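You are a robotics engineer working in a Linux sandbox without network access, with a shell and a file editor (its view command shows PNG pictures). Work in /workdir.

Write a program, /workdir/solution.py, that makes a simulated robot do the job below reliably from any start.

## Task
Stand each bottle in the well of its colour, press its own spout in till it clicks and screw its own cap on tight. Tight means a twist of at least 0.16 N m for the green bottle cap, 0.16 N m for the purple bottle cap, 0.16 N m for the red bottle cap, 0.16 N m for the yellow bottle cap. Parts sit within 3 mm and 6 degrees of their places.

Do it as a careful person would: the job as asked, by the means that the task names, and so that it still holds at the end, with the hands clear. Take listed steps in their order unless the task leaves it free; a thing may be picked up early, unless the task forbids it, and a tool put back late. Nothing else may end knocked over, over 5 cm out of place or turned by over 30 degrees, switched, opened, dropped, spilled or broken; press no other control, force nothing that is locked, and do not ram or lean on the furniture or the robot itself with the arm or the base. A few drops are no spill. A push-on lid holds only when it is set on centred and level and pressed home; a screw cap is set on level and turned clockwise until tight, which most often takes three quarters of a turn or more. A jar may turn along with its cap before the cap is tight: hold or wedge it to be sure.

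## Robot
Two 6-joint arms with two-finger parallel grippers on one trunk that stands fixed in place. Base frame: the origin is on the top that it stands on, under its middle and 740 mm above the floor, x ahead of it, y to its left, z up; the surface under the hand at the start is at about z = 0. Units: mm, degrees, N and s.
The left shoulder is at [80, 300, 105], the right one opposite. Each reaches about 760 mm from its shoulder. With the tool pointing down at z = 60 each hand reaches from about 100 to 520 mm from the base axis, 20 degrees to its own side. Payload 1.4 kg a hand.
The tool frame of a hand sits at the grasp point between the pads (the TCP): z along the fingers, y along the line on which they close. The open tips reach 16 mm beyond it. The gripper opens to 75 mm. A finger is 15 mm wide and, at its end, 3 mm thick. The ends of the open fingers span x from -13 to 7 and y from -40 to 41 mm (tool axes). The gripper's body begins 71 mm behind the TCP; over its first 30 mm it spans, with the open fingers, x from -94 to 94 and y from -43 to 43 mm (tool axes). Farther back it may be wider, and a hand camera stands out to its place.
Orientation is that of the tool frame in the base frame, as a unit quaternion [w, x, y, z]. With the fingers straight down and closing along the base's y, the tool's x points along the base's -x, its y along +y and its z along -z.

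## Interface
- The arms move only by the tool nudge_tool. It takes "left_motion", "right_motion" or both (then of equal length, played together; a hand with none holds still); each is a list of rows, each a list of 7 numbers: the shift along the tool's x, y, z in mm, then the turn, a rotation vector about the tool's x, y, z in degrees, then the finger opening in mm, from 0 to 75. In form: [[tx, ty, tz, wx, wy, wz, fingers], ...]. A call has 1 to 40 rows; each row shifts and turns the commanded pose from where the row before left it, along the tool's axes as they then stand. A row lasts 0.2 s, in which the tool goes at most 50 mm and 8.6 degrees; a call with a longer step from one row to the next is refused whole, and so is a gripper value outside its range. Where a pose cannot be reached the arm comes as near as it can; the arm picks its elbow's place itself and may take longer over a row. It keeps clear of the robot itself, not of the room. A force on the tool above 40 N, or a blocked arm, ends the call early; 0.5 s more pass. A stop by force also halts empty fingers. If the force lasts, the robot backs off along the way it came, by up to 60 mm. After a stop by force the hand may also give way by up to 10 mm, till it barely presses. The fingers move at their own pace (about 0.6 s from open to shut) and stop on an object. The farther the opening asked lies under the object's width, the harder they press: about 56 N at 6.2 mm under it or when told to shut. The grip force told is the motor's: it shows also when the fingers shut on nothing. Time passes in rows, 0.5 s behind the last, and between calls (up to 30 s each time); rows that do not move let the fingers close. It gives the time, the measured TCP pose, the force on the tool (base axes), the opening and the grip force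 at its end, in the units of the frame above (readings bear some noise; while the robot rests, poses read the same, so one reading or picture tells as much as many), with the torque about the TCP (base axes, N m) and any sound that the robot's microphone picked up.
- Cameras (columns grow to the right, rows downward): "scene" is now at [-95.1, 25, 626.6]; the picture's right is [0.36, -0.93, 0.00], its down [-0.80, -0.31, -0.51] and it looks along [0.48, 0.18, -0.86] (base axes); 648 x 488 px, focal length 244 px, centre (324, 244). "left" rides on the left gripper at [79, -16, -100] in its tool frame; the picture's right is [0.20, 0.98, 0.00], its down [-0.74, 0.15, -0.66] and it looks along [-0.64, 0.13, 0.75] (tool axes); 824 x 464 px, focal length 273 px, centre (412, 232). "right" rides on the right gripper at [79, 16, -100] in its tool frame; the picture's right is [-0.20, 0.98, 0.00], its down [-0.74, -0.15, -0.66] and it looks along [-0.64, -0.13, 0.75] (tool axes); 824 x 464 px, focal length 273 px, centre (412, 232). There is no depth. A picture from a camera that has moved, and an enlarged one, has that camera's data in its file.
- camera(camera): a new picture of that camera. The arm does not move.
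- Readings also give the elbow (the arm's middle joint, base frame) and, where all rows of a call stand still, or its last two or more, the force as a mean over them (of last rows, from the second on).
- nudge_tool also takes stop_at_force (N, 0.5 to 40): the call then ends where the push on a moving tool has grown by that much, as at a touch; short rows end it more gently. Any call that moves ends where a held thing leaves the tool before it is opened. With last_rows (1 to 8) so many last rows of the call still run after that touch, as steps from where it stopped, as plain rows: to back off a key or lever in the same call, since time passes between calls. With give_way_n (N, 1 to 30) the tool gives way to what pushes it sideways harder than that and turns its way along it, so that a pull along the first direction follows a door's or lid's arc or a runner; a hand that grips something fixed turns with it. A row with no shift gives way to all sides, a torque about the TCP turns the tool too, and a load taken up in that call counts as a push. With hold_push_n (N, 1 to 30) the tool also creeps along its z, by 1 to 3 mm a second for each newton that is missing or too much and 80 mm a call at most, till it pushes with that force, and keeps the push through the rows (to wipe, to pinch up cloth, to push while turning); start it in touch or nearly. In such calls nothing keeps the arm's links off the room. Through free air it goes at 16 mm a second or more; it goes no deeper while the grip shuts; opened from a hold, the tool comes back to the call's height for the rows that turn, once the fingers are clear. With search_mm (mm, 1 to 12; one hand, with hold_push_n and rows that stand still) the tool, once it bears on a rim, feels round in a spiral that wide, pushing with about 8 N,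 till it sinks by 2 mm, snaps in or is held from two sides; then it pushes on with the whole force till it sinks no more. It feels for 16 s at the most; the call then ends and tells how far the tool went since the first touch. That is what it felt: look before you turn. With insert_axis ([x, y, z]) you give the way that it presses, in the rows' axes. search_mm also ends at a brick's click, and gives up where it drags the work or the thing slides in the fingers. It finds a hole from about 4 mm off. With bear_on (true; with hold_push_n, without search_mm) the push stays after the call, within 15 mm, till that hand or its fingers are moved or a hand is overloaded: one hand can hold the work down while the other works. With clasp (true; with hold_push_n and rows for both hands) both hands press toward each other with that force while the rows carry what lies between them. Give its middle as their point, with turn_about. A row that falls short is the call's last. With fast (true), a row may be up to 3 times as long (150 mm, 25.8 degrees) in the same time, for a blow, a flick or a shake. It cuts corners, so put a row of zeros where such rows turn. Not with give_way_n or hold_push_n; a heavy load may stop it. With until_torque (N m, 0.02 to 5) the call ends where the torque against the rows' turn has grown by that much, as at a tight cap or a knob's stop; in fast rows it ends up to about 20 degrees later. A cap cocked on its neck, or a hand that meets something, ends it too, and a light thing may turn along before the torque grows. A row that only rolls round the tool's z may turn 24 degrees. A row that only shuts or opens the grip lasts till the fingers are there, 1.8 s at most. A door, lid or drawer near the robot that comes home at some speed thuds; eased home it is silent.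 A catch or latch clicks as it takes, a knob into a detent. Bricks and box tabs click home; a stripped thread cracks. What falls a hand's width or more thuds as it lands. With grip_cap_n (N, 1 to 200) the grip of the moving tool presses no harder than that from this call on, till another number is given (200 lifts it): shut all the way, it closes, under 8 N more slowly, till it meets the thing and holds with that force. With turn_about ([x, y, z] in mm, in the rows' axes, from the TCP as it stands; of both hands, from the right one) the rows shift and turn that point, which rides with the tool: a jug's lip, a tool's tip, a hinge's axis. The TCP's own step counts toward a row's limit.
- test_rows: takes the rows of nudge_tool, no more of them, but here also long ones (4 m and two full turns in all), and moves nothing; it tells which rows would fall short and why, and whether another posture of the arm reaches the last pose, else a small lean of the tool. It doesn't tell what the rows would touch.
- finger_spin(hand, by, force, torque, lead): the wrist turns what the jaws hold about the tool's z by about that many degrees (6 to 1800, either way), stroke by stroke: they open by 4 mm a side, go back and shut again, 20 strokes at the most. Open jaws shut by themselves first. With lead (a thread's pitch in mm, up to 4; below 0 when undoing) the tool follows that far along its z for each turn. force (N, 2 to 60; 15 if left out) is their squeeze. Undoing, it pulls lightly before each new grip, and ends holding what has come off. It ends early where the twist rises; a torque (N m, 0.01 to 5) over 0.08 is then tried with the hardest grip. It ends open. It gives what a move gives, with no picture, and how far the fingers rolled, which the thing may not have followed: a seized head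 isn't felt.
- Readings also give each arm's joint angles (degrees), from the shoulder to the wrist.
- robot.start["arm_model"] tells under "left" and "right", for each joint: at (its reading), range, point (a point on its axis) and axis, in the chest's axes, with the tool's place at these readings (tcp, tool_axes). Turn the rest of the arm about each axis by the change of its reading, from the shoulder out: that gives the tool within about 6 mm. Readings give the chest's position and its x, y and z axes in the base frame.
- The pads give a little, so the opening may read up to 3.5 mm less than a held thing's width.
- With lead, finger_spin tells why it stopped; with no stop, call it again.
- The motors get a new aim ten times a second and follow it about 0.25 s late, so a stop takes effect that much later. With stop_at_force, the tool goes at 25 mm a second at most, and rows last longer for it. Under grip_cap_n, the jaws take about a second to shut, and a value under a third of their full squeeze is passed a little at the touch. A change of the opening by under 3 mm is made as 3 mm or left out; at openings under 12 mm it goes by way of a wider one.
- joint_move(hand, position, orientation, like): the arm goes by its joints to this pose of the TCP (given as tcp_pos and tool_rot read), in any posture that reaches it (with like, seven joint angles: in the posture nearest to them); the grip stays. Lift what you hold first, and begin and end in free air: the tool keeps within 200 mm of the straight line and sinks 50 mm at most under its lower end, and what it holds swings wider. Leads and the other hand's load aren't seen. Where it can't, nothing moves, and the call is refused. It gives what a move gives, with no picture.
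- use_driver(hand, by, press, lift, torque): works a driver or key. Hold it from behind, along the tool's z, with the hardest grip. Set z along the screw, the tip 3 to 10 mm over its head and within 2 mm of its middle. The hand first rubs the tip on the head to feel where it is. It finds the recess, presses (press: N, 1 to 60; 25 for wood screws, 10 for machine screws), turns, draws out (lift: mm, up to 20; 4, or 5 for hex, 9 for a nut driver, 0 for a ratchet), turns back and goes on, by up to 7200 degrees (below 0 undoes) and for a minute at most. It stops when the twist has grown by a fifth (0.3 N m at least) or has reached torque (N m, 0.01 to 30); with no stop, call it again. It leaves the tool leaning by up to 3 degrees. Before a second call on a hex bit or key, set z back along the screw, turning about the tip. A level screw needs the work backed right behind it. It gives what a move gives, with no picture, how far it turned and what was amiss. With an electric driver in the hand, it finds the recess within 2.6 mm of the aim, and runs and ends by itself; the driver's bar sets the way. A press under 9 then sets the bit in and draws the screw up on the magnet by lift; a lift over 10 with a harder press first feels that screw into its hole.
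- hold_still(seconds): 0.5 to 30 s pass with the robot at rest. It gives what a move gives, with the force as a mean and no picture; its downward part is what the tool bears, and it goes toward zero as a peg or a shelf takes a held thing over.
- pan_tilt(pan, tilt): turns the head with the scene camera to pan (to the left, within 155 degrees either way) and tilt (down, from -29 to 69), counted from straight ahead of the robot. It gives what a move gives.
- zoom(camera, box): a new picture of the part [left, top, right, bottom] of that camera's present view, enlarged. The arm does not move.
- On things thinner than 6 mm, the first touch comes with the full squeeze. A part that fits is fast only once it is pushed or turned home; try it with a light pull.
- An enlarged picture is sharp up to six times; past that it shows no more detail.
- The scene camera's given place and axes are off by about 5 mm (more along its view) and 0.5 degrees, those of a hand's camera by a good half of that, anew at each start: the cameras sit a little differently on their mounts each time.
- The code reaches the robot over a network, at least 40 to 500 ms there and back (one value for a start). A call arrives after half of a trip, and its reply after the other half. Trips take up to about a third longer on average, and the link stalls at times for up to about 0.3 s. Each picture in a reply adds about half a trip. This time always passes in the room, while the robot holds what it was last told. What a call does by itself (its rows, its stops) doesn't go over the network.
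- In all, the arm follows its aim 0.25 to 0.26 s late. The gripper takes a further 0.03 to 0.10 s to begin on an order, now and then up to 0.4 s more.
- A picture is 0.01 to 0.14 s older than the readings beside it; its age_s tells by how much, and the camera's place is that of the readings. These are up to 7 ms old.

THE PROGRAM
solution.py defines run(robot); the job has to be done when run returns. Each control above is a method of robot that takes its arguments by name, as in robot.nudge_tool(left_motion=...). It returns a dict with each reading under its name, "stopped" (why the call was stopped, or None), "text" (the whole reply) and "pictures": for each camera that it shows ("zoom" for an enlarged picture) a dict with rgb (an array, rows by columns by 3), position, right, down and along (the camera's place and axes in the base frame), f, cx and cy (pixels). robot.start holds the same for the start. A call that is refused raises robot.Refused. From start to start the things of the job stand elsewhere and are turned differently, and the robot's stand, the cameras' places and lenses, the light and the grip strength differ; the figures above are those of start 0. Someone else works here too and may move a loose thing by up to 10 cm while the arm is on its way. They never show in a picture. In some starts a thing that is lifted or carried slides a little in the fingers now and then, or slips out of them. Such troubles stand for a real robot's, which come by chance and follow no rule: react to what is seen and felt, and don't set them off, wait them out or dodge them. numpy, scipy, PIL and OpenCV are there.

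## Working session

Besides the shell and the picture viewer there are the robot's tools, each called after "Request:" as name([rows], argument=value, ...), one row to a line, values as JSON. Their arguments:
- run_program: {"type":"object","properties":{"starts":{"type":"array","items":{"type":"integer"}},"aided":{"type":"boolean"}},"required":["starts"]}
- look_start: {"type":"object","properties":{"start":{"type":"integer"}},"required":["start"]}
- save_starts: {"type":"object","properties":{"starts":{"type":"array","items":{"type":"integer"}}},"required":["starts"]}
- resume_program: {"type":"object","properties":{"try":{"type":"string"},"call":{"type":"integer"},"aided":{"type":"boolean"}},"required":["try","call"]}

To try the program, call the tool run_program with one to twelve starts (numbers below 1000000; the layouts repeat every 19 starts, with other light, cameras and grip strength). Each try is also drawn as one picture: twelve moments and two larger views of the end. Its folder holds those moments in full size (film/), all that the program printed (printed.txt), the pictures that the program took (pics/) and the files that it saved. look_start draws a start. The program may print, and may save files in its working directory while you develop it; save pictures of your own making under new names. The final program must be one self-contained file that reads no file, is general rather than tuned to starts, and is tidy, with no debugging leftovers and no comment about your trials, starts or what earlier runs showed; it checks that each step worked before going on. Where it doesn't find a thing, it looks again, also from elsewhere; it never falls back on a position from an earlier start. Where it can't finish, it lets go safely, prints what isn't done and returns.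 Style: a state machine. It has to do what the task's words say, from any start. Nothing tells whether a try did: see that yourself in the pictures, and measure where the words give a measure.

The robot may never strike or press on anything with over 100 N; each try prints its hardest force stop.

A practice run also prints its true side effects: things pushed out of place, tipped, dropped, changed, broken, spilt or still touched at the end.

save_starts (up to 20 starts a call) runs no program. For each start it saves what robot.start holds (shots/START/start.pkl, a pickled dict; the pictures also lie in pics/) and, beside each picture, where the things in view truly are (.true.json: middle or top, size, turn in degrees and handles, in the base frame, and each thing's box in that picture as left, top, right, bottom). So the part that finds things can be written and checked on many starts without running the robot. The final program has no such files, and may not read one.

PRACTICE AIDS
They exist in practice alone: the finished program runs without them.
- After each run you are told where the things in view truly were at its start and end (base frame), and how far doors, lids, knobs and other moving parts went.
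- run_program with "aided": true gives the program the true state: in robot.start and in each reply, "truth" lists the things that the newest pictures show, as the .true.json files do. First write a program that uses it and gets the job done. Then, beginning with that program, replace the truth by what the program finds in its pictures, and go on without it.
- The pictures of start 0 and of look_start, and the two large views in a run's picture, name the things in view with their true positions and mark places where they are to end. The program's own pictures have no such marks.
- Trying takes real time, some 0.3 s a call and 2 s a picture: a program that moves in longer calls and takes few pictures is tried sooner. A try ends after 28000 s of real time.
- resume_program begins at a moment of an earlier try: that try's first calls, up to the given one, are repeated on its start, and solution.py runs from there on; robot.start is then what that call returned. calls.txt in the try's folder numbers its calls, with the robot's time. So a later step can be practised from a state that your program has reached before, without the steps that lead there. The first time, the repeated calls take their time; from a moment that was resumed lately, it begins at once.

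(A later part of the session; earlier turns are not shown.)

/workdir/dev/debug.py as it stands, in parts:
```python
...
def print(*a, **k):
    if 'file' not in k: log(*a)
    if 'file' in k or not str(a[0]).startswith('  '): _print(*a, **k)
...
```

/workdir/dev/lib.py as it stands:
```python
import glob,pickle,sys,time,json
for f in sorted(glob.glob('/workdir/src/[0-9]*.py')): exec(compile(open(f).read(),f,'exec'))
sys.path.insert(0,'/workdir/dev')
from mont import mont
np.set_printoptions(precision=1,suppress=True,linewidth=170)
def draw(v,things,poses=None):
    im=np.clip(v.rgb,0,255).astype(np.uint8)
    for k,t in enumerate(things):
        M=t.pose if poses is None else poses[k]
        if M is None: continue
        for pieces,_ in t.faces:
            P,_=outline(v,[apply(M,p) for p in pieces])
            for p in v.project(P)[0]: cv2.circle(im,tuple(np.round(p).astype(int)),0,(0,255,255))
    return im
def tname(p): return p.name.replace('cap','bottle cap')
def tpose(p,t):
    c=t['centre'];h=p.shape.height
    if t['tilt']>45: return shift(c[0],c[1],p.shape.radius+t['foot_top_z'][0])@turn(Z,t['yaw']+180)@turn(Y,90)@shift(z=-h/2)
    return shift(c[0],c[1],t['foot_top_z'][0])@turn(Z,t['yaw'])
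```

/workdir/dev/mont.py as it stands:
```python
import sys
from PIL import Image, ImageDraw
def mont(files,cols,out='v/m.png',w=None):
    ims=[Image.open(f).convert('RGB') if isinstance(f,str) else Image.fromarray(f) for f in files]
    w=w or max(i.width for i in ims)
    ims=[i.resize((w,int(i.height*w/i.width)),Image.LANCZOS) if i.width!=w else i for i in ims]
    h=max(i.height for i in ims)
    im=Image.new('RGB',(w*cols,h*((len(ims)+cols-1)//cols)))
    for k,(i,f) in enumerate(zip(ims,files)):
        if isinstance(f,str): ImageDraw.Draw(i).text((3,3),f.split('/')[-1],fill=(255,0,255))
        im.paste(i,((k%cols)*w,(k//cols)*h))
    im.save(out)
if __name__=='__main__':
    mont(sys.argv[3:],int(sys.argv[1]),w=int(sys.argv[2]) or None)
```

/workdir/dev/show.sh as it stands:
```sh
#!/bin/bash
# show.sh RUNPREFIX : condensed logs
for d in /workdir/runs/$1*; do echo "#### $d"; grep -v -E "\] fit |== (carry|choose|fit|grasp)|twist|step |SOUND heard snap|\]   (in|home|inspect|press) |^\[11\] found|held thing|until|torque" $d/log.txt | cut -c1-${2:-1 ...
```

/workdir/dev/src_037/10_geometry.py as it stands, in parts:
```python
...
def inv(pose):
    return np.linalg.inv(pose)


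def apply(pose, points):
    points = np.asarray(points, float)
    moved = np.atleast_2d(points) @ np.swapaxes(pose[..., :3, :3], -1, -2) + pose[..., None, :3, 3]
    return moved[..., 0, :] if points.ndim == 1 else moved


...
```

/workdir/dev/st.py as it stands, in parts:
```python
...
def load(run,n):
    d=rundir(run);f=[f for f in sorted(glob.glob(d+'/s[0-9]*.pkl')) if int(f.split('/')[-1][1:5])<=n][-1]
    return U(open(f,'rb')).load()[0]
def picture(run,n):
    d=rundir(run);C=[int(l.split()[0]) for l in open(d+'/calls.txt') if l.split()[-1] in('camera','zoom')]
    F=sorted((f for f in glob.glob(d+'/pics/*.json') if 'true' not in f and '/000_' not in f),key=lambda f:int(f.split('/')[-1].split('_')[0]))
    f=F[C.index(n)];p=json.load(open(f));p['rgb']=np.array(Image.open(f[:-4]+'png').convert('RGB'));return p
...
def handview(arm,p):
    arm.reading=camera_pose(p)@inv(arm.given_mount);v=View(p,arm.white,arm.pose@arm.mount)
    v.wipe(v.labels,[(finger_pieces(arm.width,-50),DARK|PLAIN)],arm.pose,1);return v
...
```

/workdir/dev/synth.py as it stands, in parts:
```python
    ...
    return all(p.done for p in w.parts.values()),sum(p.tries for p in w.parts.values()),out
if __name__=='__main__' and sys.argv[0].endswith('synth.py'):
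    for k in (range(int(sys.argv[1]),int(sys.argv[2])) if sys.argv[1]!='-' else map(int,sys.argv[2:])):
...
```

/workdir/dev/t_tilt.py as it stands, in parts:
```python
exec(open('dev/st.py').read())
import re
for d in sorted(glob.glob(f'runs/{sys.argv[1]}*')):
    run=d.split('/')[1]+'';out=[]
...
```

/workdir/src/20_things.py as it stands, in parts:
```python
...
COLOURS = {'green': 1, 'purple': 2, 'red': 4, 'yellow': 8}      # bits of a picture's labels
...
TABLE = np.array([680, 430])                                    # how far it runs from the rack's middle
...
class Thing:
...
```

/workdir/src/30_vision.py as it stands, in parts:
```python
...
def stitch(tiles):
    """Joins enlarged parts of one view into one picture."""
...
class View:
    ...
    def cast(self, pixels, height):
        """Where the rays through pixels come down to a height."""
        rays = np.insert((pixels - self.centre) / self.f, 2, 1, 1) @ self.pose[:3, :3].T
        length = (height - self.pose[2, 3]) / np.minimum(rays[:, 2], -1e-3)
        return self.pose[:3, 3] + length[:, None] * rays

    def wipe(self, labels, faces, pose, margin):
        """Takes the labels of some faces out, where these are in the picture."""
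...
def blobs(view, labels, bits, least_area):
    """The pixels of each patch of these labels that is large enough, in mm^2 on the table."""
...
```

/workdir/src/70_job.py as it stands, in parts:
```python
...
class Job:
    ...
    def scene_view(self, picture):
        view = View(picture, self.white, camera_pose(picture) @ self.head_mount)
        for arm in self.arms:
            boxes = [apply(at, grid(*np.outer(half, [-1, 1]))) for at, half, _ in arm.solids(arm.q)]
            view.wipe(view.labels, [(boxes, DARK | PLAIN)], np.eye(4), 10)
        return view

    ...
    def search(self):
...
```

```bash
cd /workdir; grep -i "yellow bottle\b.*tilt\|changed\|found yellow\|== search\|== approach" runs/045_start149/log.txt | head -22 | cut -c1-150; sh dev/show.sh 045_start147 150 | grep -B3 -A6 "not where"; awk -F'[][]' '$2>=170 && $2<=196' runs/045_start147/log.txt | cut -c1-150 | head -20; ls runs/045_start149/d0{011,012,04*,18*,19*,21*}*
```

```text
[11] found yellow bottle [ 71.1 152.6  18. ] tilt 90 ev 0.00
[11] found yellow spout [362.7 222.9  10.2] tilt 90 ev 0.00
[31] found yellow cap [360.6 544.8  15.8] tilt 90 ev 0.11
[44] == search t=0 cpu=19
[52] == approach green spout left stage cost 17.7 w10 o17.0 pitch 90 t=0 cpu=32
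[80] == approach purple bottle left  cost 2.2 w36 o50.0 pitch 70 t=0 cpu=37
[118] == approach green bottle left  cost 2.2 w36 o50.0 pitch 70 t=0 cpu=40
[121] changed yellow cap [360.6 544.8  15.8] [362.4 504.3  15.8] dot 0.9 ev 0.14
[151] == approach red bottle left  cost 2.9 w36 o50.0 pitch 70 t=0 cpu=42
[187] == approach yellow bottle right stage cost 40.9 w36 o60.0 pitch 45 t=0 cpu=45
[193] changed yellow bottle [ 70.2 151.   18. ] [ 68.3 138.7  18. ] dot 1.0 ev 0.00
[207] == approach yellow bottle left stage cost 36.8 w36 o60.0 pitch 90 t=0 cpu=48
[210] changed yellow bottle [ 68.3 138.7  18. ] [149.3  91.   18. ] dot 0.6 ev 0.00
[215] == search t=0 cpu=49
[219] found yellow bottle [349.5 471.5  18. ] tilt 90 ev 0.00
[221] == approach yellow bottle left stage cost 16.9 w21.5 o45.5 pitch 84 t=0 cpu=52
[242] changed yellow bottle [351.6 472.4  18. ] [345.7 487.6  18. ] dot 1.0 ev 0.00
[244] == approach yellow bottle left stage cost 16.0 w21.5 o45.5 pitch 87 t=0 cpu=56
[263] == approach yellow bottle left stage cost 16.7 w21.5 o45.5 pitch 82 t=0 cpu=61
[289] == approach yellow bottle left stage cost 21.3 w21.5 o37.5 pitch 77 t=0 cpu=65
[305] == approach yellow bottle left stage cost 22.3 w21.5 o37.5 pitch 82 t=0 cpu=77
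[338] == approach yellow bottle right  cost 8.5 w21.5 o35.5 pitch 50 t=0 cpu=85
[85] == approach purple bottle left  cost 2.1 w36 o50.0 pitch 60 t=0 cpu=27
[129] == approach yellow bottle right  cost 2.2 w36 o50.0 pitch 70 t=0 cpu=31
[169] == approach green bottle right  cost 3.3 w36 o50.0 pitch 50 t=0 cpu=35
[197] fit: the right hand is not where it should be
[197] == recover t=0 cpu=36
[199] == lay_down t=350 cpu=38
[212] changed green bottle [149.7  27.1  44. ] [141.6  13.8  44. ] dot 1.0 ev 0.00
[214] == approach green bottle right  cost 2.0 w36 o50.0 pitch 70 t=0 cpu=40
[249]   wiggled [ 0.3  1.7 25.3] [-1.1, -0.8, 0.1]
[256]   wiggled [ 0.6  2.5 25.1] [-1.2, -1.5, 1.1]
[173] fit [-0.  -0.2  0.7  0.1  0.1 -0. ] [1.1 0.9 0.6] green bottle:0.86
[176] fit [-0.  -0.1  0.2 -0.1  0.  -0. ] [1.1 1.  0.6] green bottle:0.84
[176] == grasp green bottle right  cost 3.7 w36 o50.0 pitch 50 t=0 cpu=35
[190] fit [-0.  0.  0. -0.  0. -0.] [0. 0. 0.] green bottle:0.61[ 1.6  0.4 -3. ]
[190] fit [-0. -0.  0. -0.  0. -0.] [0. 0. 0.] green bottle:0.61[ 1.5  0.3 -3. ]
[190] fit [ 0. -0.  0. -0.  0. -0.] [0. 0. 0.] green bottle:0.61[-3.1  0.4 -8.3]
[190] fit [-0. -0.  0.  0. -0.  0.] [0. 0. 0.] green bottle:0.42[ 4.1  0.4 -0.2]
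[190] == carry t=0 cpu=35
[191] == fit t=337 cpu=35
[196] fit [ 1.5  1.6  0.3  0.5 -0.4  0.1] [0.5 0.6 0.4] rack:0.51
runs/045_start149/d0011_fit.jpg
runs/045_start149/d0012_fit.jpg
runs/045_start149/d0041_fit.jpg
runs/045_start149/d0044_fit.jpg
runs/045_start149/d0046_fit.jpg
runs/045_start149/d0048_fit.jpg
runs/045_start149/d0185_fit.jpg
runs/045_start149/d0187_fit.jpg
runs/045_start149/d0190_fit.jpg
runs/045_start149/d0193_fit.jpg
runs/045_start149/d0210_fit.jpg
runs/045_start149/d0213_fit.jpg
runs/045_start149/d0215_fit.jpg
runs/045_start149/d0217_fit.jpg
runs/045_start149/d0219_fit.jpg
```

```bash
cd /workdir; R=runs/045_start149; python dev/mont.py 3 640 $R/d0012_fit.jpg $R/d0190_fit.jpg $R/d0193_fit.jpg $R/d0219_fit.jpg $(ls $R/d02[23]*_fit.jpg | head -2) runs/045_start147/d0190_fit.jpg runs/045_start147/d0196_fit.jpg runs/045_start147/d0197_fit.jpg; grep -c . $R/log.txt; grep "^\[11\] found" $R/log.txt | cut -c1-80
```

```text
593
[11] found red bottle [356.6 291.5  44. ] tilt 0 ev 0.00
[11] found yellow bottle [ 71.1 152.6  18. ] tilt 90 ev 0.00
[11] found green cap [396.6 388.4  15.8] tilt 90 ev 0.54
[11] found purple cap [306.9  98.5  15.8] tilt 90 ev 1.21
[11] found red cap [467.2 -85.8  15.8] tilt 90 ev 1.81
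[11] found green spout [287.8 253.   24. ] tilt 0 ev 0.00
[11] found purple spout [341.4   4.7  10.2] tilt 90 ev 0.00
[11] found yellow spout [362.7 222.9  10.2] tilt 90 ev 0.00
```

View /workdir/v/m.png

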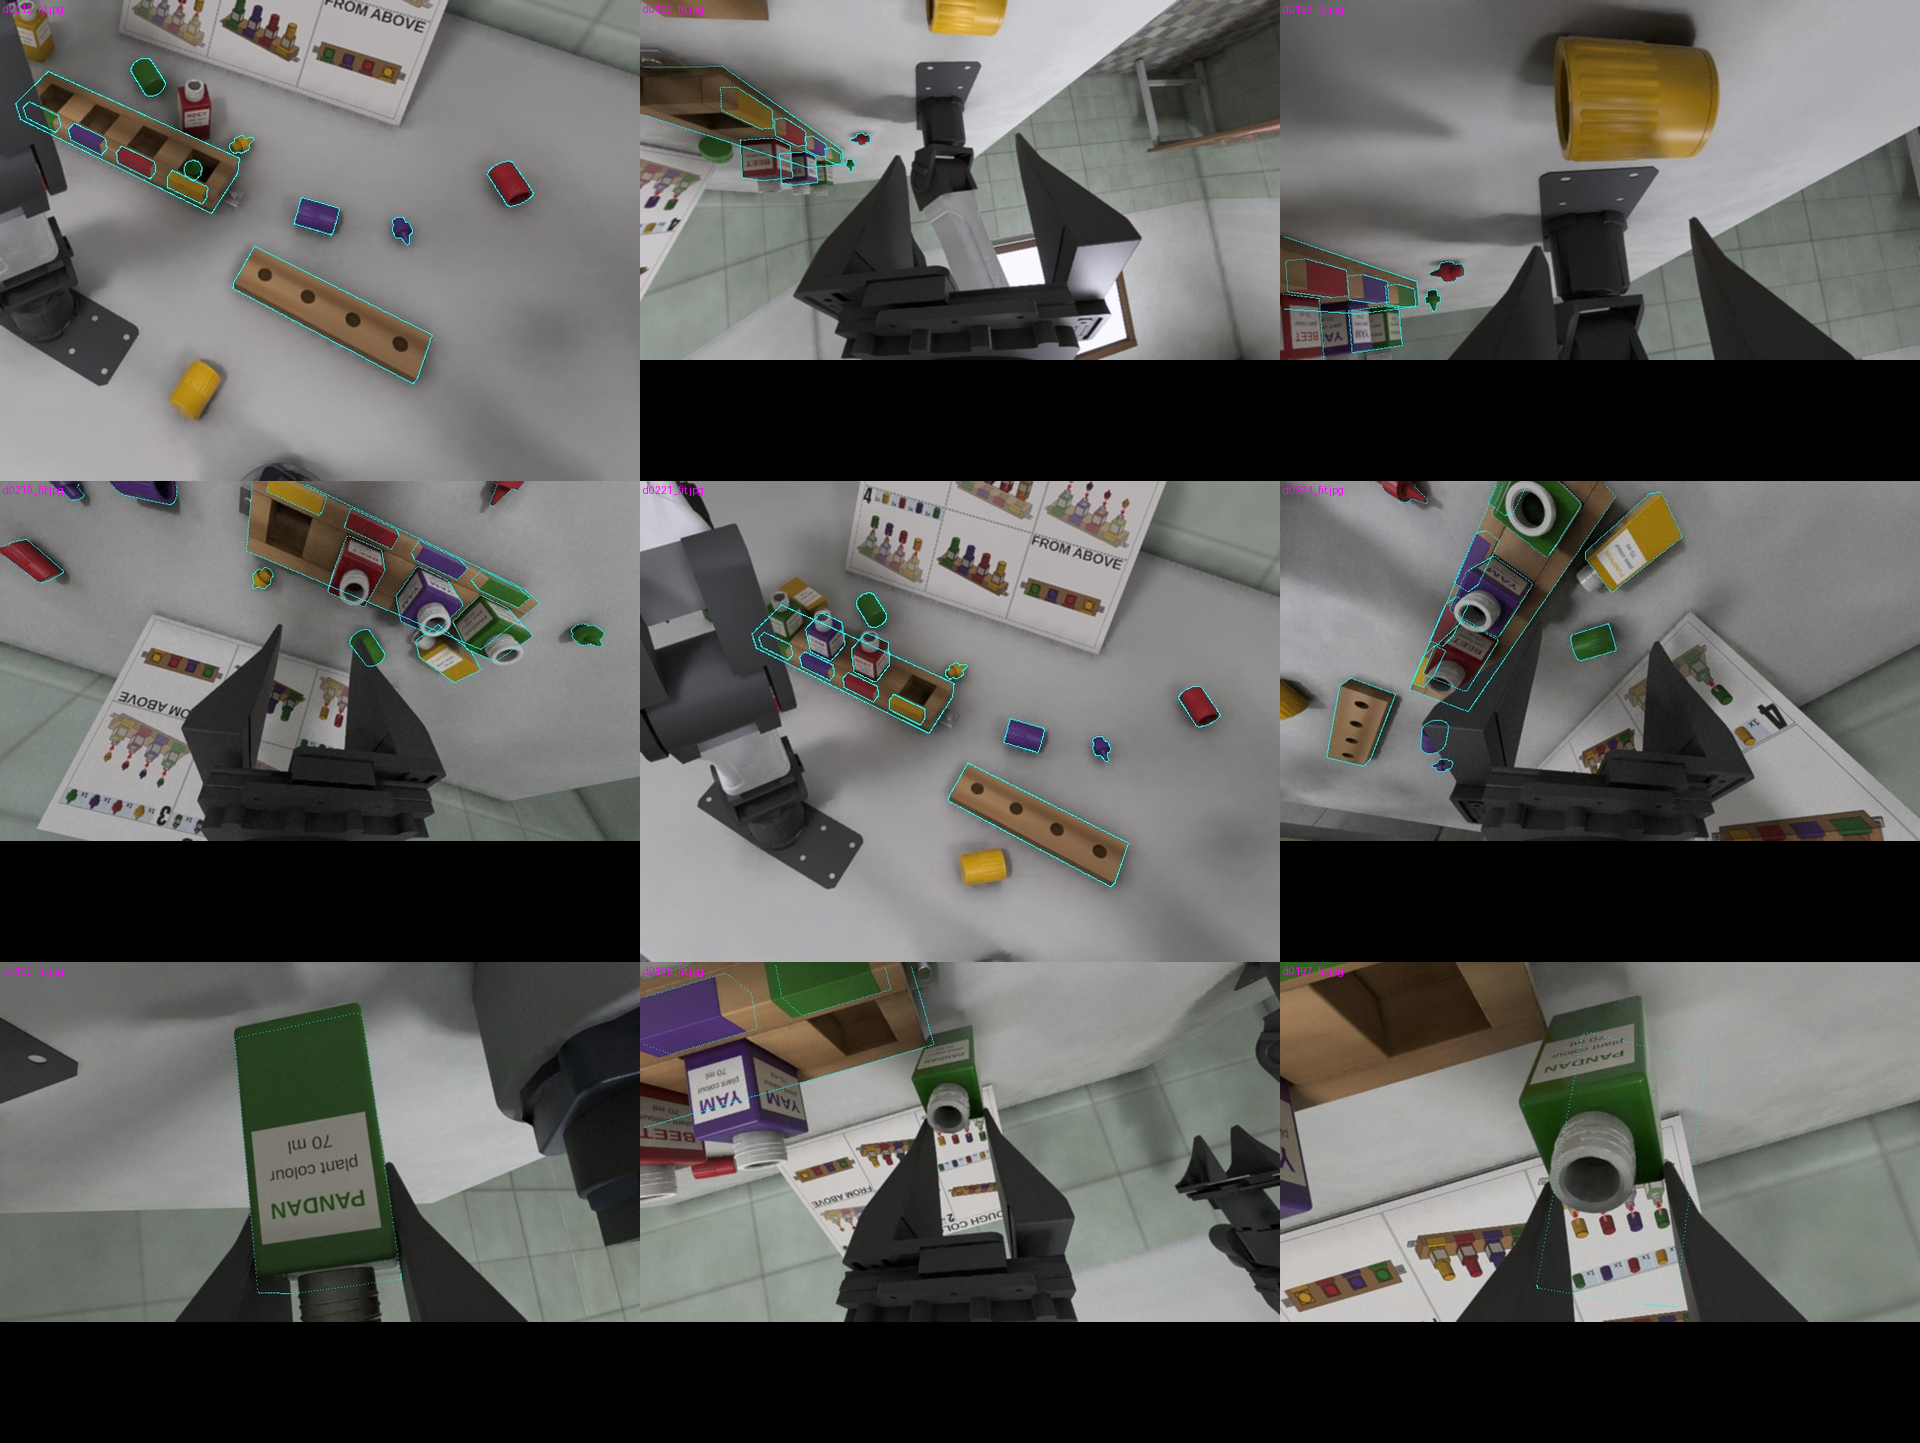

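```bash
cd /workdir; cat > dev/t_kind.py <<'E'
exec(open('dev/st.py').read())
def pics(d):
    C=[int(l.split()[0]) for l in open(d+'/calls.txt') if l.split()[-1] in('camera','zoom')]
    F=sorted((f for f in glob.glob(d+'/pics/*.json') if 'true' not in f and '/000_' not in f),key=lambda f:int(f.split('/')[-1].split('_')[0]))
    def get(n):
        f=F[C.index(n)];p=json.load(open(f));p['rgb']=np.array(Image.open(f[:-4]+'png').convert('RGB'));return p
    return C,get
def marks(w,v,only=None):
    labels=v.labels.copy();v.wipe(labels,w.rack.faces,w.rack.pose,2);un=labels.copy();v.wipe(un,w.leaflet.faces,w.leaflet.pose,3);out=[]
    for c in only or COLOURS:
        for px in blobs(v,un,COLOURS[c],80):
            at=v.cast(px,20).mean(0)
            if not (np.abs(apply(inv(w.rack.pose),at)[:2])<TABLE).all(): continue
            m=[w.search(v,labels,Thing(k,c),px)[0] for k in('bottle','cap','spout')]
            if max(m)>0.9: out.append((c[0],at[:2].round(),np.round(m,2)))
    return out
if __name__=='__main__' and sys.argv[0].endswith('t_kind.py'):
  np.set_printoptions(precision=2)
  for d in sorted(glob.glob(f'runs/{sys.argv[1]}*')):
    C,get=pics(d);job=load(d[5:],12);job.head_mount=np.eye(4)
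    v=job.scene_view(stitch([get(n) for n in C[:9]]))
    print(d[5:],' '.join(f'{c}{m}' for c,at,m in marks(job.world,v) if np.sort(m)[1]>0.9 or max(m)<1.3),flush=True)
E
python dev/t_kind.py 045 | cut -c1-420; python - <<'E'
exec(open('dev/t_kind.py').read().split("if __name__")[0]);np.set_printoptions(precision=2)
run='045_start149';C,get=pics('runs/'+run)
for n,k,st in ((31,1,41),(121,0,124),(190,1,193),(193,1,193),(210,0,213)):
    job=load(run,st)
    if n in C:
        p=get(n);a=job.arms[k];v=handview(a,p);print(n,marks(job.world,v,['yellow']))
E
```

```text
045_start140 y[1.83 0.94 0.  ]
045_start141 g[1.25 0.   0.  ]
045_start142 r[0.96 2.01 0.  ]
045_start143 
045_start144 g[1.56 0.95 0.  ]
045_start145 
045_start146 
045_start147 g[1.15 0.   0.  ]
045_start148 g[1.68 0.   1.37] y[1.74 1.06 0.  ]
045_start149 y[0.91 1.98 0.  ]
045_start150 
045_start151 p[1.84 0.   1.03] p[1.84 1.13 1.21]
31 [('y', array([345., 214.]), array([0.  , 0.  , 1.92])), ('y', array([364., 556.]), array([1.48, 1.45, 0.  ]))]
121 [('y', array([359., 488.]), array([0.  , 1.25, 0.  ]))]
190 [('y', array([ 66., 126.]), array([0.  , 1.72, 0.  ]))]
193 [('y', array([ 68., 114.]), array([0.  , 1.88, 0.  ]))]
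210 [('y', array([124.,  74.]), array([1.1 , 2.06, 0.  ])), ('y', array([348., 219.]), array([0.  , 0.  , 1.48]))]
```

```bash
cd /workdir && wc -l src/* && cat src/40_world*
```

```text
   109 src/10_geometry.py
   142 src/20_things.py
   319 src/30_vision.py
   207 src/40_world.py
   248 src/50_arm.py
   443 src/60_planner.py
   510 src/70_job.py
  1978 total


# ---------------------------------------------------------------- what is where

def flipped(part, pose):
    """The same outline with the two ends changed over."""
    return pose @ shift(z=part.shape.height) @ turn(X, 180)


class World:
    def __init__(self):
        self.rack, self.board, self.leaflet = Thing('rack'), Thing('board'), Thing('leaflet')
        self.parts = {(kind, colour): Thing(kind, colour)
                      for kind in ('bottle', 'cap', 'spout') for colour in COLOURS}
        self.wells = {}

    def things(self):
        return [thing for thing in (self.rack, self.board, self.leaflet, *self.parts.values())
                if thing.pose is not None]

    def missing(self):
        return [thing for thing in (self.rack, self.leaflet, *self.parts.values()) if thing.pose is None]

    def of_kind(self, kind):
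        return [self.parts[kind, colour] for colour in COLOURS]

    def due(self):
        """The parts whose turn it is: the bottles, then their spouts, then their caps."""
        colours = list(COLOURS)
        for kind in ('bottle', 'spout', 'cap'):
            parts = [self.parts[kind, colour] for colour in colours]
            if any(part.pending and (part.pose is not None or part.searches < 3) for part in parts):
                return [part for part in parts if part.pending]
            colours = [part.colour for part in parts if part.done]
        return []

    def seat(self, part):
        """The pose in which a part comes to rest at its place, before it is pressed or screwed."""
        bottle = self.parts['bottle', part.colour]
        base = bottle.pose if bottle.placed and part is not bottle else self.rack.pose @ self.wells[part.colour]
        return base @ shift(z=RESTS_AT[part.kind])

    def place(self, part, spin):
        """Notes that a part has gone to its place."""
        part.pose, part.placed = self.seat(part) @ spin, True
        if part.kind == 'bottle':
            sunk = RACK_TOP - WELL_FLOOR + 1
            self.wells[part.colour] = self.wells[part.colour] @ spin
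            part.faces = [([prism(18, 18, 2.4, sunk, 69.5)], part.bits)]
            part.blinds = [*part.blinds, prism(18.3, 18.3, 2.4, 0, sunk + 0.5)]
        if part.kind == 'spout':
            part.faces = [(part.shape.pieces[1:], part.bits)]

    def in_the_way(self, part):
        """Whether a loose part lies in this one's place."""
        seat = apply(self.seat(part), part.shape.middle)
        return any(other is not part and other.pose is not None and not other.placed
                   and norm((other.middle - seat)[:2]) < 35 for other in self.parts.values())

    def floor(self, point):
        """The height of what a thing at this point would rest on."""
        x, y, _ = np.abs(apply(inv(self.rack.pose), point))
        if x < 145 and y < 34:
            return WELL_FLOOR if y < 19 and np.abs(x - np.array(WELL_X)).min() < 19 else RACK_TOP
        if self.board.pose is not None and (np.abs(apply(inv(self.board.pose), point))[:2] < (100, 25)).all():
            return self.board.shape.height
        return 0.0

    def find_fixtures(self, view):
        """Finds the rack with the colours of its wells, the leaflet and the spout board."""
        labels = view.labels.copy()
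        for thing, bits, least in ((self.rack, WOOD | PAINT, 0.8), (self.leaflet, WOOD | PAINT, 0.7),
                                   (self.board, WOOD, 0.7)):
            patches = blobs(view, labels, bits, 1000) if thing.pose is None else ()
            found = [pose for pixels in patches
                     for pose in likely_poses(view, labels, thing, np.eye(4), pixels, 4000, least)]
            if found:
                thing.pose = max(found, key=lambda pose: probe_shares(view, labels, thing, pose)[0])
                if thing is not self.leaflet:
                    thing.pose = Fit(view, [(thing, thing.pose, LEVEL)], reaches=(8, 5, 3, 2, 1)).poses[0]
                if thing is self.rack:
                    self.read_tags(view)
            if thing.pose is not None:
                view.wipe(labels, thing.faces, thing.pose, 3)

    def read_tags(self, view):
        points = apply(self.rack.pose @ shift(WELL_X), grid(np.arange(-20, 21, 4), [26, 30], [RACK_TOP]))
        seen = sample(view.labels, view.project(points)[0], cv2.INTER_NEAREST)
        order = max(permutations(COLOURS), key=lambda order: sum(
            (row == COLOURS[colour]).sum() for row, colour in zip(seen, order)))
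        self.wells = {colour: shift(x, 0, WELL_FLOOR) for colour, x in zip(order, WELL_X)}
        self.rack.faces[1:] = [([TAG + [x, 0, 0]], COLOURS[colour]) for colour, x in zip(order, WELL_X)]

    def search(self, view, labels, part, pixels):
        """The best way in which the part could lie or stand to make this patch, with a mark.

        The coarser the picture, the more the usual way to rest and the last known one are favoured.
        """
        coarse = np.clip(view.project(view.cast(pixels[:1], 15)[0])[1] / view.f - 0.5, 0, 0.5)
        guesses = [] if part.pose is None else [(part.pose, 0.3 * coarse + 0.02)]
        for height in (0.0, WELL_FLOOR, self.board.shape.height, RACK_TOP):
            if any(self.floor(point) == height for point in view.cast(RNG.choice(pixels, 12), height + 16)):
                for rest, bonus in zip(part.shape.rests, (0.3 * coarse * (height == 0), 0, -0.08, -0.08)):
                    poses = likely_poses(view, labels, part, shift(z=height) @ rest, pixels, 1500, 0.3)
                    guesses += [(pose, bonus) for pose in poses if self.floor(apply(pose, part.shape.middle)) == height]
        best = 0.0, None
        for pose, bonus in guesses:
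            fit = Fit(view, [(part, pose, ON_TABLE)], reaches=(3, 2, 1, 1))
            met, bare = probe_shares(view, labels, part, fit.poses[0])
            explained = covered(view, part, fit.poses[0], pixels)
            mark = fit.agreement[0] + (met + explained) / 2 - bare + bonus
            if met > 0.4 and bare < 0.25 and explained > 0.55 and fit.agreement[0] > 0.25 and mark > best[0]:
                best = mark, fit.poses[0]
        return best

    def mask_nearer(self, view, part):
        """Takes the labels out where parts on the other bottles, or these, may hide this one."""
        for other in self.parts.values():
            if other.placed and other.colour != part.colour and view.distance(other) < view.distance(part):
                view.wipe(view.labels, [([*other.shape.pieces, *other.shape.blinds], 255)], other.pose, 1.5)

    def find_on_bottle(self, view, part):
        """Sees whether a spout or cap that was given up sits on its bottle after all."""
        self.place(part, np.eye(4))
        fit = Fit(view, [(part, part.pose, ON_BOTTLE)], reaches=(3, 2, 1))
        if fit.agreement[0] < 0.45 or probe_shares(view, view.labels, part, fit.poses[0])[0] < 0.55:
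            part.forget()

    def could_be_at(self, part, point):
        on_table = (np.abs(apply(inv(self.rack.pose), point)[:2]) < TABLE).all()
        return on_table and (part.pose is None or norm(point - part.middle) < 160)

    def update(self, view, doubted=None, within=np.inf):
        """Finds the loose parts again: first where they were, else round about.

        Parts beyond the given distance are left alone. A doubted part is searched for afresh
        if all of it is in the picture, and given up if its place is bare.
        """
        labels = view.labels.copy()
        view.wipe(labels, self.rack.faces, self.rack.pose, 2)
        lost = []
        for part in self.parts.values():
            if part.pose is None and part.tries and part.kind != 'bottle' and self.parts['bottle', part.colour].placed:
                self.find_on_bottle(view, part)
            if part.pose is None or part is doubted and view.frames(part):
                lost.append(part)
            elif part.placed or view.distance(part) > within or self.confirm(view, part):
                view.wipe(labels, part.faces, part.pose, 2)
            else:
                lost.append(part)
        for part in lost:
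            unexplained = labels.copy()
            if self.leaflet.pose is not None:
                view.wipe(unexplained, self.leaflet.faces, self.leaflet.pose, 3)
            found = [self.search(view, labels, part, pixels)
                     for pixels in blobs(view, unexplained, part.bits, part.shape.radius * part.shape.height / 4)
                     if self.could_be_at(part, view.cast(pixels, part.shape.height / 2).mean(0))]
            mark, pose = max(found, key=lambda hit: hit[0], default=(0, None))
            if mark > 0.9 and self.could_be_at(part, apply(pose, part.shape.middle)):
                self.record(view, part, pose)
                view.wipe(labels, part.faces, pose, 2)
            elif part is doubted and part.pose is not None and not self.confirm(view, part):
                part.forget()

    def sight(self, view, doubt, within=0.0, rack_spread=FIXED):
        """Fits the camera together with all that is in plain sight, and keeps the poses within a distance."""
        guesses = []
        for thing in self.things():
            if thing is self.rack:
                guesses.append((thing, thing.pose, rack_spread))
            elif thing.placed and thing.kind == 'bottle':
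                guesses.append((thing, self.seat(thing), SEATED))
            elif thing.held is None and not thing.placed and thing is not self.leaflet:
                if probe_shares(view, view.labels, thing, thing.pose)[0] > 0.2:
                    guesses.append((thing, thing.pose, ON_TABLE if view.frames(thing) else CUT_OFF))
        fit = Fit(view, guesses, doubt, (3, 2, 1))
        guesses = [guess for guess, agreement in zip(guesses, fit.agreement)
                   if agreement > (0.2 if guess[0].placed or guess[0] is self.rack else 0.45)]
        fit = Fit(view, guesses, doubt, (3, 2, 1, 0.6), fit.step)
        for (thing, _, _), pose in zip(guesses, fit.poses):
            if view.distance(thing) < within:
                for part in self.parts.values():
                    if thing.placed and part.placed and part.colour == thing.colour and part is not thing:
                        part.pose = pose @ inv(thing.pose) @ part.pose
                thing.pose = pose
        return fit

    def confirm(self, view, part):
        """Whether the picture shows the part where it was, or hides that place."""
        there = probe_shares(view, view.labels, part, part.pose)[1] < 0.25
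        if not there or view.distance(part) < 1.5 * part.seen_from:
            fit = Fit(view, [(part, part.pose, ON_TABLE)], reaches=(5, 3, 2, 1))
            if fit.agreement[0] > 0.6 and probe_shares(view, view.labels, part, fit.poses[0])[0] > 0.85:
                self.record(view, part, fit.poses[0])
                return True
        return there

    def record(self, view, part, pose):
        """Notes a part's pose; which end of a cap is open rests on all the pictures of it."""
        if part.kind == 'cap':
            agrees = 0
            if part.pose is not None and norm(part.middle - apply(pose, part.shape.middle)) < 20:
                agrees = np.round(part.pose[:3, 2] @ pose[:3, 2])
            evidence = rib_contrast(view, part, pose) + agrees * min(part.evidence, 0.6)
            pose, part.evidence = (pose if evidence >= 0 else flipped(part, pose)), abs(evidence)
        part.pose = pose
        part.seen_from = view.distance(part)
```

```bash
cd /workdir && cat src/20_things*
```

```text
# ---------------------------------------------------------------- the things of the job

COLOURS = {'green': 1, 'purple': 2, 'red': 4, 'yellow': 8}      # bits of a picture's labels
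PAINT, WOOD, DARK, PLAIN = 15, 16, 32, 64

RACK_TOP, WELL_FLOOR, WELL_X = 31.5, 8.0, (108.0, 36.0, -36.0, -108.0)
NECK_TOP, PLUG_LENGTH = 88.0, 9.7
RESTS_AT = {'bottle': 0.0, 'spout': 80.0, 'cap': 80.0}          # above the bottle's base, when just set on
ENDS_AT = {'bottle': 0.0, 'spout': 78.3, 'cap': 71.0}           # and when pressed or screwed home
WAY_IN = {'bottle': 23.5, 'spout': 8.0, 'cap': 31.0}            # from first touch to the rest
HOME = {'bottle': 12.0, 'spout': 4.0, 'cap': 4.0}               # this near its rest it has found its way in
PITCH = 3.0                                                     # of the caps' thread
MOST_TRIES = 12                                                 # for each part
TABLE = np.array([680, 430])                                    # how far it runs from the rack's middle
WALL = 465.0                                                    # no wall is nearer behind the rack
SHEET = turn(X, 62)                                             # the leaflet leans back


def prism(half_x, half_y, corner, low, high, taper=1.0):
    """The vertices of an upright prism with rounded corners; all corner, it is a cylinder."""
    angle = (np.arange(48) + 0.5) * np.pi / 24
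    around = np.column_stack([np.cos(angle), np.sin(angle)])
    ring = np.sign(around) * [half_x - corner, half_y - corner] + corner * around
    return np.vstack([np.insert(ring, 2, low, 1), np.insert(ring * taper, 2, high, 1)])


def rod(radius, low, high, top_radius=None):
    return prism(radius, radius, radius, low, high, (top_radius or radius) / radius)


def probes(points, bits=0, normal=(0, 0, 0)):
    """Points that show these labels (0: the thing's own colour) when they face a camera."""
    return np.array([[*point, *normal, bits] for point in points], float)


def solid(half_x, half_y, low, high, corner=0.0, at=np.eye(4)):
    return at @ shift(z=(low + high) / 2), (half_x, half_y, (high - low) / 2), corner


class Shape:
    """Convex pieces that give the outline, probes to search with, and solids to keep off.

    A part's origin is the middle of its lower end, as it is when fitted. Its rests are the poses
    in which it can stand or lie on the table, leaning as given; the usual one comes first.
    """

    def __init__(self, pieces, probe_list, solids, height=0.0, radius=0.0, leans=(), blinds=()):
        self.pieces, self.probes, self.solids = pieces, np.vstack(probe_list), solids
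        self.height, self.radius, self.blinds = height, radius, blinds
        self.middle = np.array([0, 0, height / 2])
        poses = turn(Y, leans) @ shift(z=-height / 2)
        self.rests = [shift(z=-apply(pose, np.vstack(pieces))[:, Z].min()) @ pose for pose in poses]


def bottle_shape():
    marks = [probes([[0, 0, 86], [0, 0, 80]], PLAIN | DARK)]
    for side in turn(Z, [0, 90, 180, 270]):
        marks += [probes(apply(side, grid([18], [-15, 0, 15], [3, 14, 26, 65])), 0, side[:3, 0]),
                  probes(apply(side, grid([18], [-11, 11], [35])), PLAIN | DARK, side[:3, 0]),
                  probes(apply(side, grid([16], [-15, -8, 0, 8, 15], [69.5])), 0, side[:3, :3] @ [0.5, 0, 0.7])]
    return Shape([prism(18, 18, 2.4, 0, 69.5)], marks,
                 [solid(18, 18, 0, 70, 2), solid(12, 12, 70, NECK_TOP, 12)], NECK_TOP, 18,
                 (0, 90), blinds=[rod(13, 70, NECK_TOP + 1)])


def spout_shape():
    pieces = [np.vstack([rod(5.75, 0, 0), rod(6.75, 1, PLUG_LENGTH)]),
              rod(10.2, PLUG_LENGTH, 18.8), rod(5.75, 18.8, 32, 1.8)]
    inner = [rod(5.6, 1.2, 6)[::8], rod(9, 10.8, 17.7)[::6], rod(3.8, 22, 30.5, 1)[::12]]
    return Shape(pieces, [probes(np.vstack(inner))],
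                 [solid(7, 7, 0, 10, 7), solid(10.2, 10.2, 10, 19, 10.2), solid(4, 4, 19, 32, 4)],
                 32, 10.3, (90, 0, 122.5, 68.4))


def cap_shape():
    inner = [rod(14.5, 1.5, 42.5)[::6], rod(14.5, 15, 29)[::8], rod(6, 12, 32)[::12]]
    return Shape([np.vstack([rod(15.85, 0, 43), rod(14.85, 44, 44)])], [probes(np.vstack(inner))],
                 [solid(16, 16, 0, 44, 16)], 44, 16, (90, 0))


def rack_shape():
    between = (142, 72, 0, -72, -142)
    top = [probes(grid(np.linspace(-140, 140, 9), [-30], [RACK_TOP]), WOOD),
           probes(grid(between, [-15, 5, 30], [RACK_TOP]), WOOD),
           probes(grid(np.add.outer(WELL_X, [-20, 0, 20]).ravel(), [28], [RACK_TOP]), PAINT)]
    rails = [solid(144.6, 7.4, 0, RACK_TOP, at=shift(y=y)) for y in (-26.3, 26.3)]
    blocks = [solid(17.1, 33, 0, RACK_TOP, at=shift(x)) for x in between[1:-1]]
    ends = [solid(8.8, 33, 0, RACK_TOP, at=shift(x)) for x in (-135.8, 135.8)]
    return Shape([grid([-144.6, 144.6], [-33.7, 33.7], [0, RACK_TOP])], top,
                 rails + blocks + ends + [solid(168, 14, 0, WELL_FLOOR)], RACK_TOP)


def board_shape():
    top = probes(grid(np.linspace(-96, 96, 7), [-21, 21], [15]), WOOD)
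    around = probes(np.vstack([grid([-80, 0, 80], [-40, 40], [15]), grid([-115, 115], [0], [15])]), PLAIN)
    return Shape([grid([-100, 100], [-25, 25], [0, 15])], [top, around], [solid(100, 25, 0, 15)], 15)


def leaflet_shape():
    """The leaflet is known by the three racks drawn on it; its origin is under its front edge."""
    drawn = [np.linspace(start, end, 8) for start, end in (
        ([-181, 209, 0], [-88, 192, 0]), ([-51, 61, 0], [47, 46, 0]), ([85, 64, 0], [183, 64, 0]))]
    blank = [line[::2] + [0, up, 0] for line, up in zip(drawn + drawn[::2], (-20, -21, -18, 20, 18))]
    return Shape([apply(SHEET, grid([-210, 210], [0, 300], [0]))],
                 [probes(apply(SHEET, np.vstack(drawn * 2)), PAINT | WOOD),
                  probes(apply(SHEET, np.vstack(blank)), PLAIN)],
                 [solid(215, 155, -50, 4, at=SHEET @ shift(y=150)), solid(215, 60, 0, 150, at=shift(y=140))])


SHAPES = {'fingers': Shape([], [probes([[0, 0, 0]])], []),
          'bottle': bottle_shape(), 'spout': spout_shape(), 'cap': cap_shape(),
          'rack': rack_shape(), 'board': board_shape(), 'leaflet': leaflet_shape()}
TAG = grid([-23.8, 23.8], [22.3, 34.1], [10.8, 31.9])


class Thing:
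    def __init__(self, kind, colour=None):
        self.kind, self.colour, self.shape = kind, colour, SHAPES[kind]
        self.name = f'{colour} {kind}' if colour else kind
        self.bits = COLOURS.get(colour, WOOD | PAINT if kind == 'leaflet' else WOOD)
        self.tries = self.searches = 0
        self.forget()

    def forget(self):
        self.faces = [(self.shape.pieces, self.bits)]           # outlines with their labels
        self.blinds = self.shape.blinds                         # pieces that hide these
        self.pose = None                                        # None while it isn't found
        self.held = None                                        # its pose in the tool's frame
        self.seen_from = np.inf                                 # how far off the camera was that placed it
        self.evidence = 0.0                                     # for which end of a cap is open
        self.placed = False                                     # in its well, or on its bottle
        self.done = False

    @property
    def pending(self):
        return not self.done and self.tries < MOST_TRIES

    @property
    def middle(self):
        return apply(self.pose, self.shape.middle)
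```

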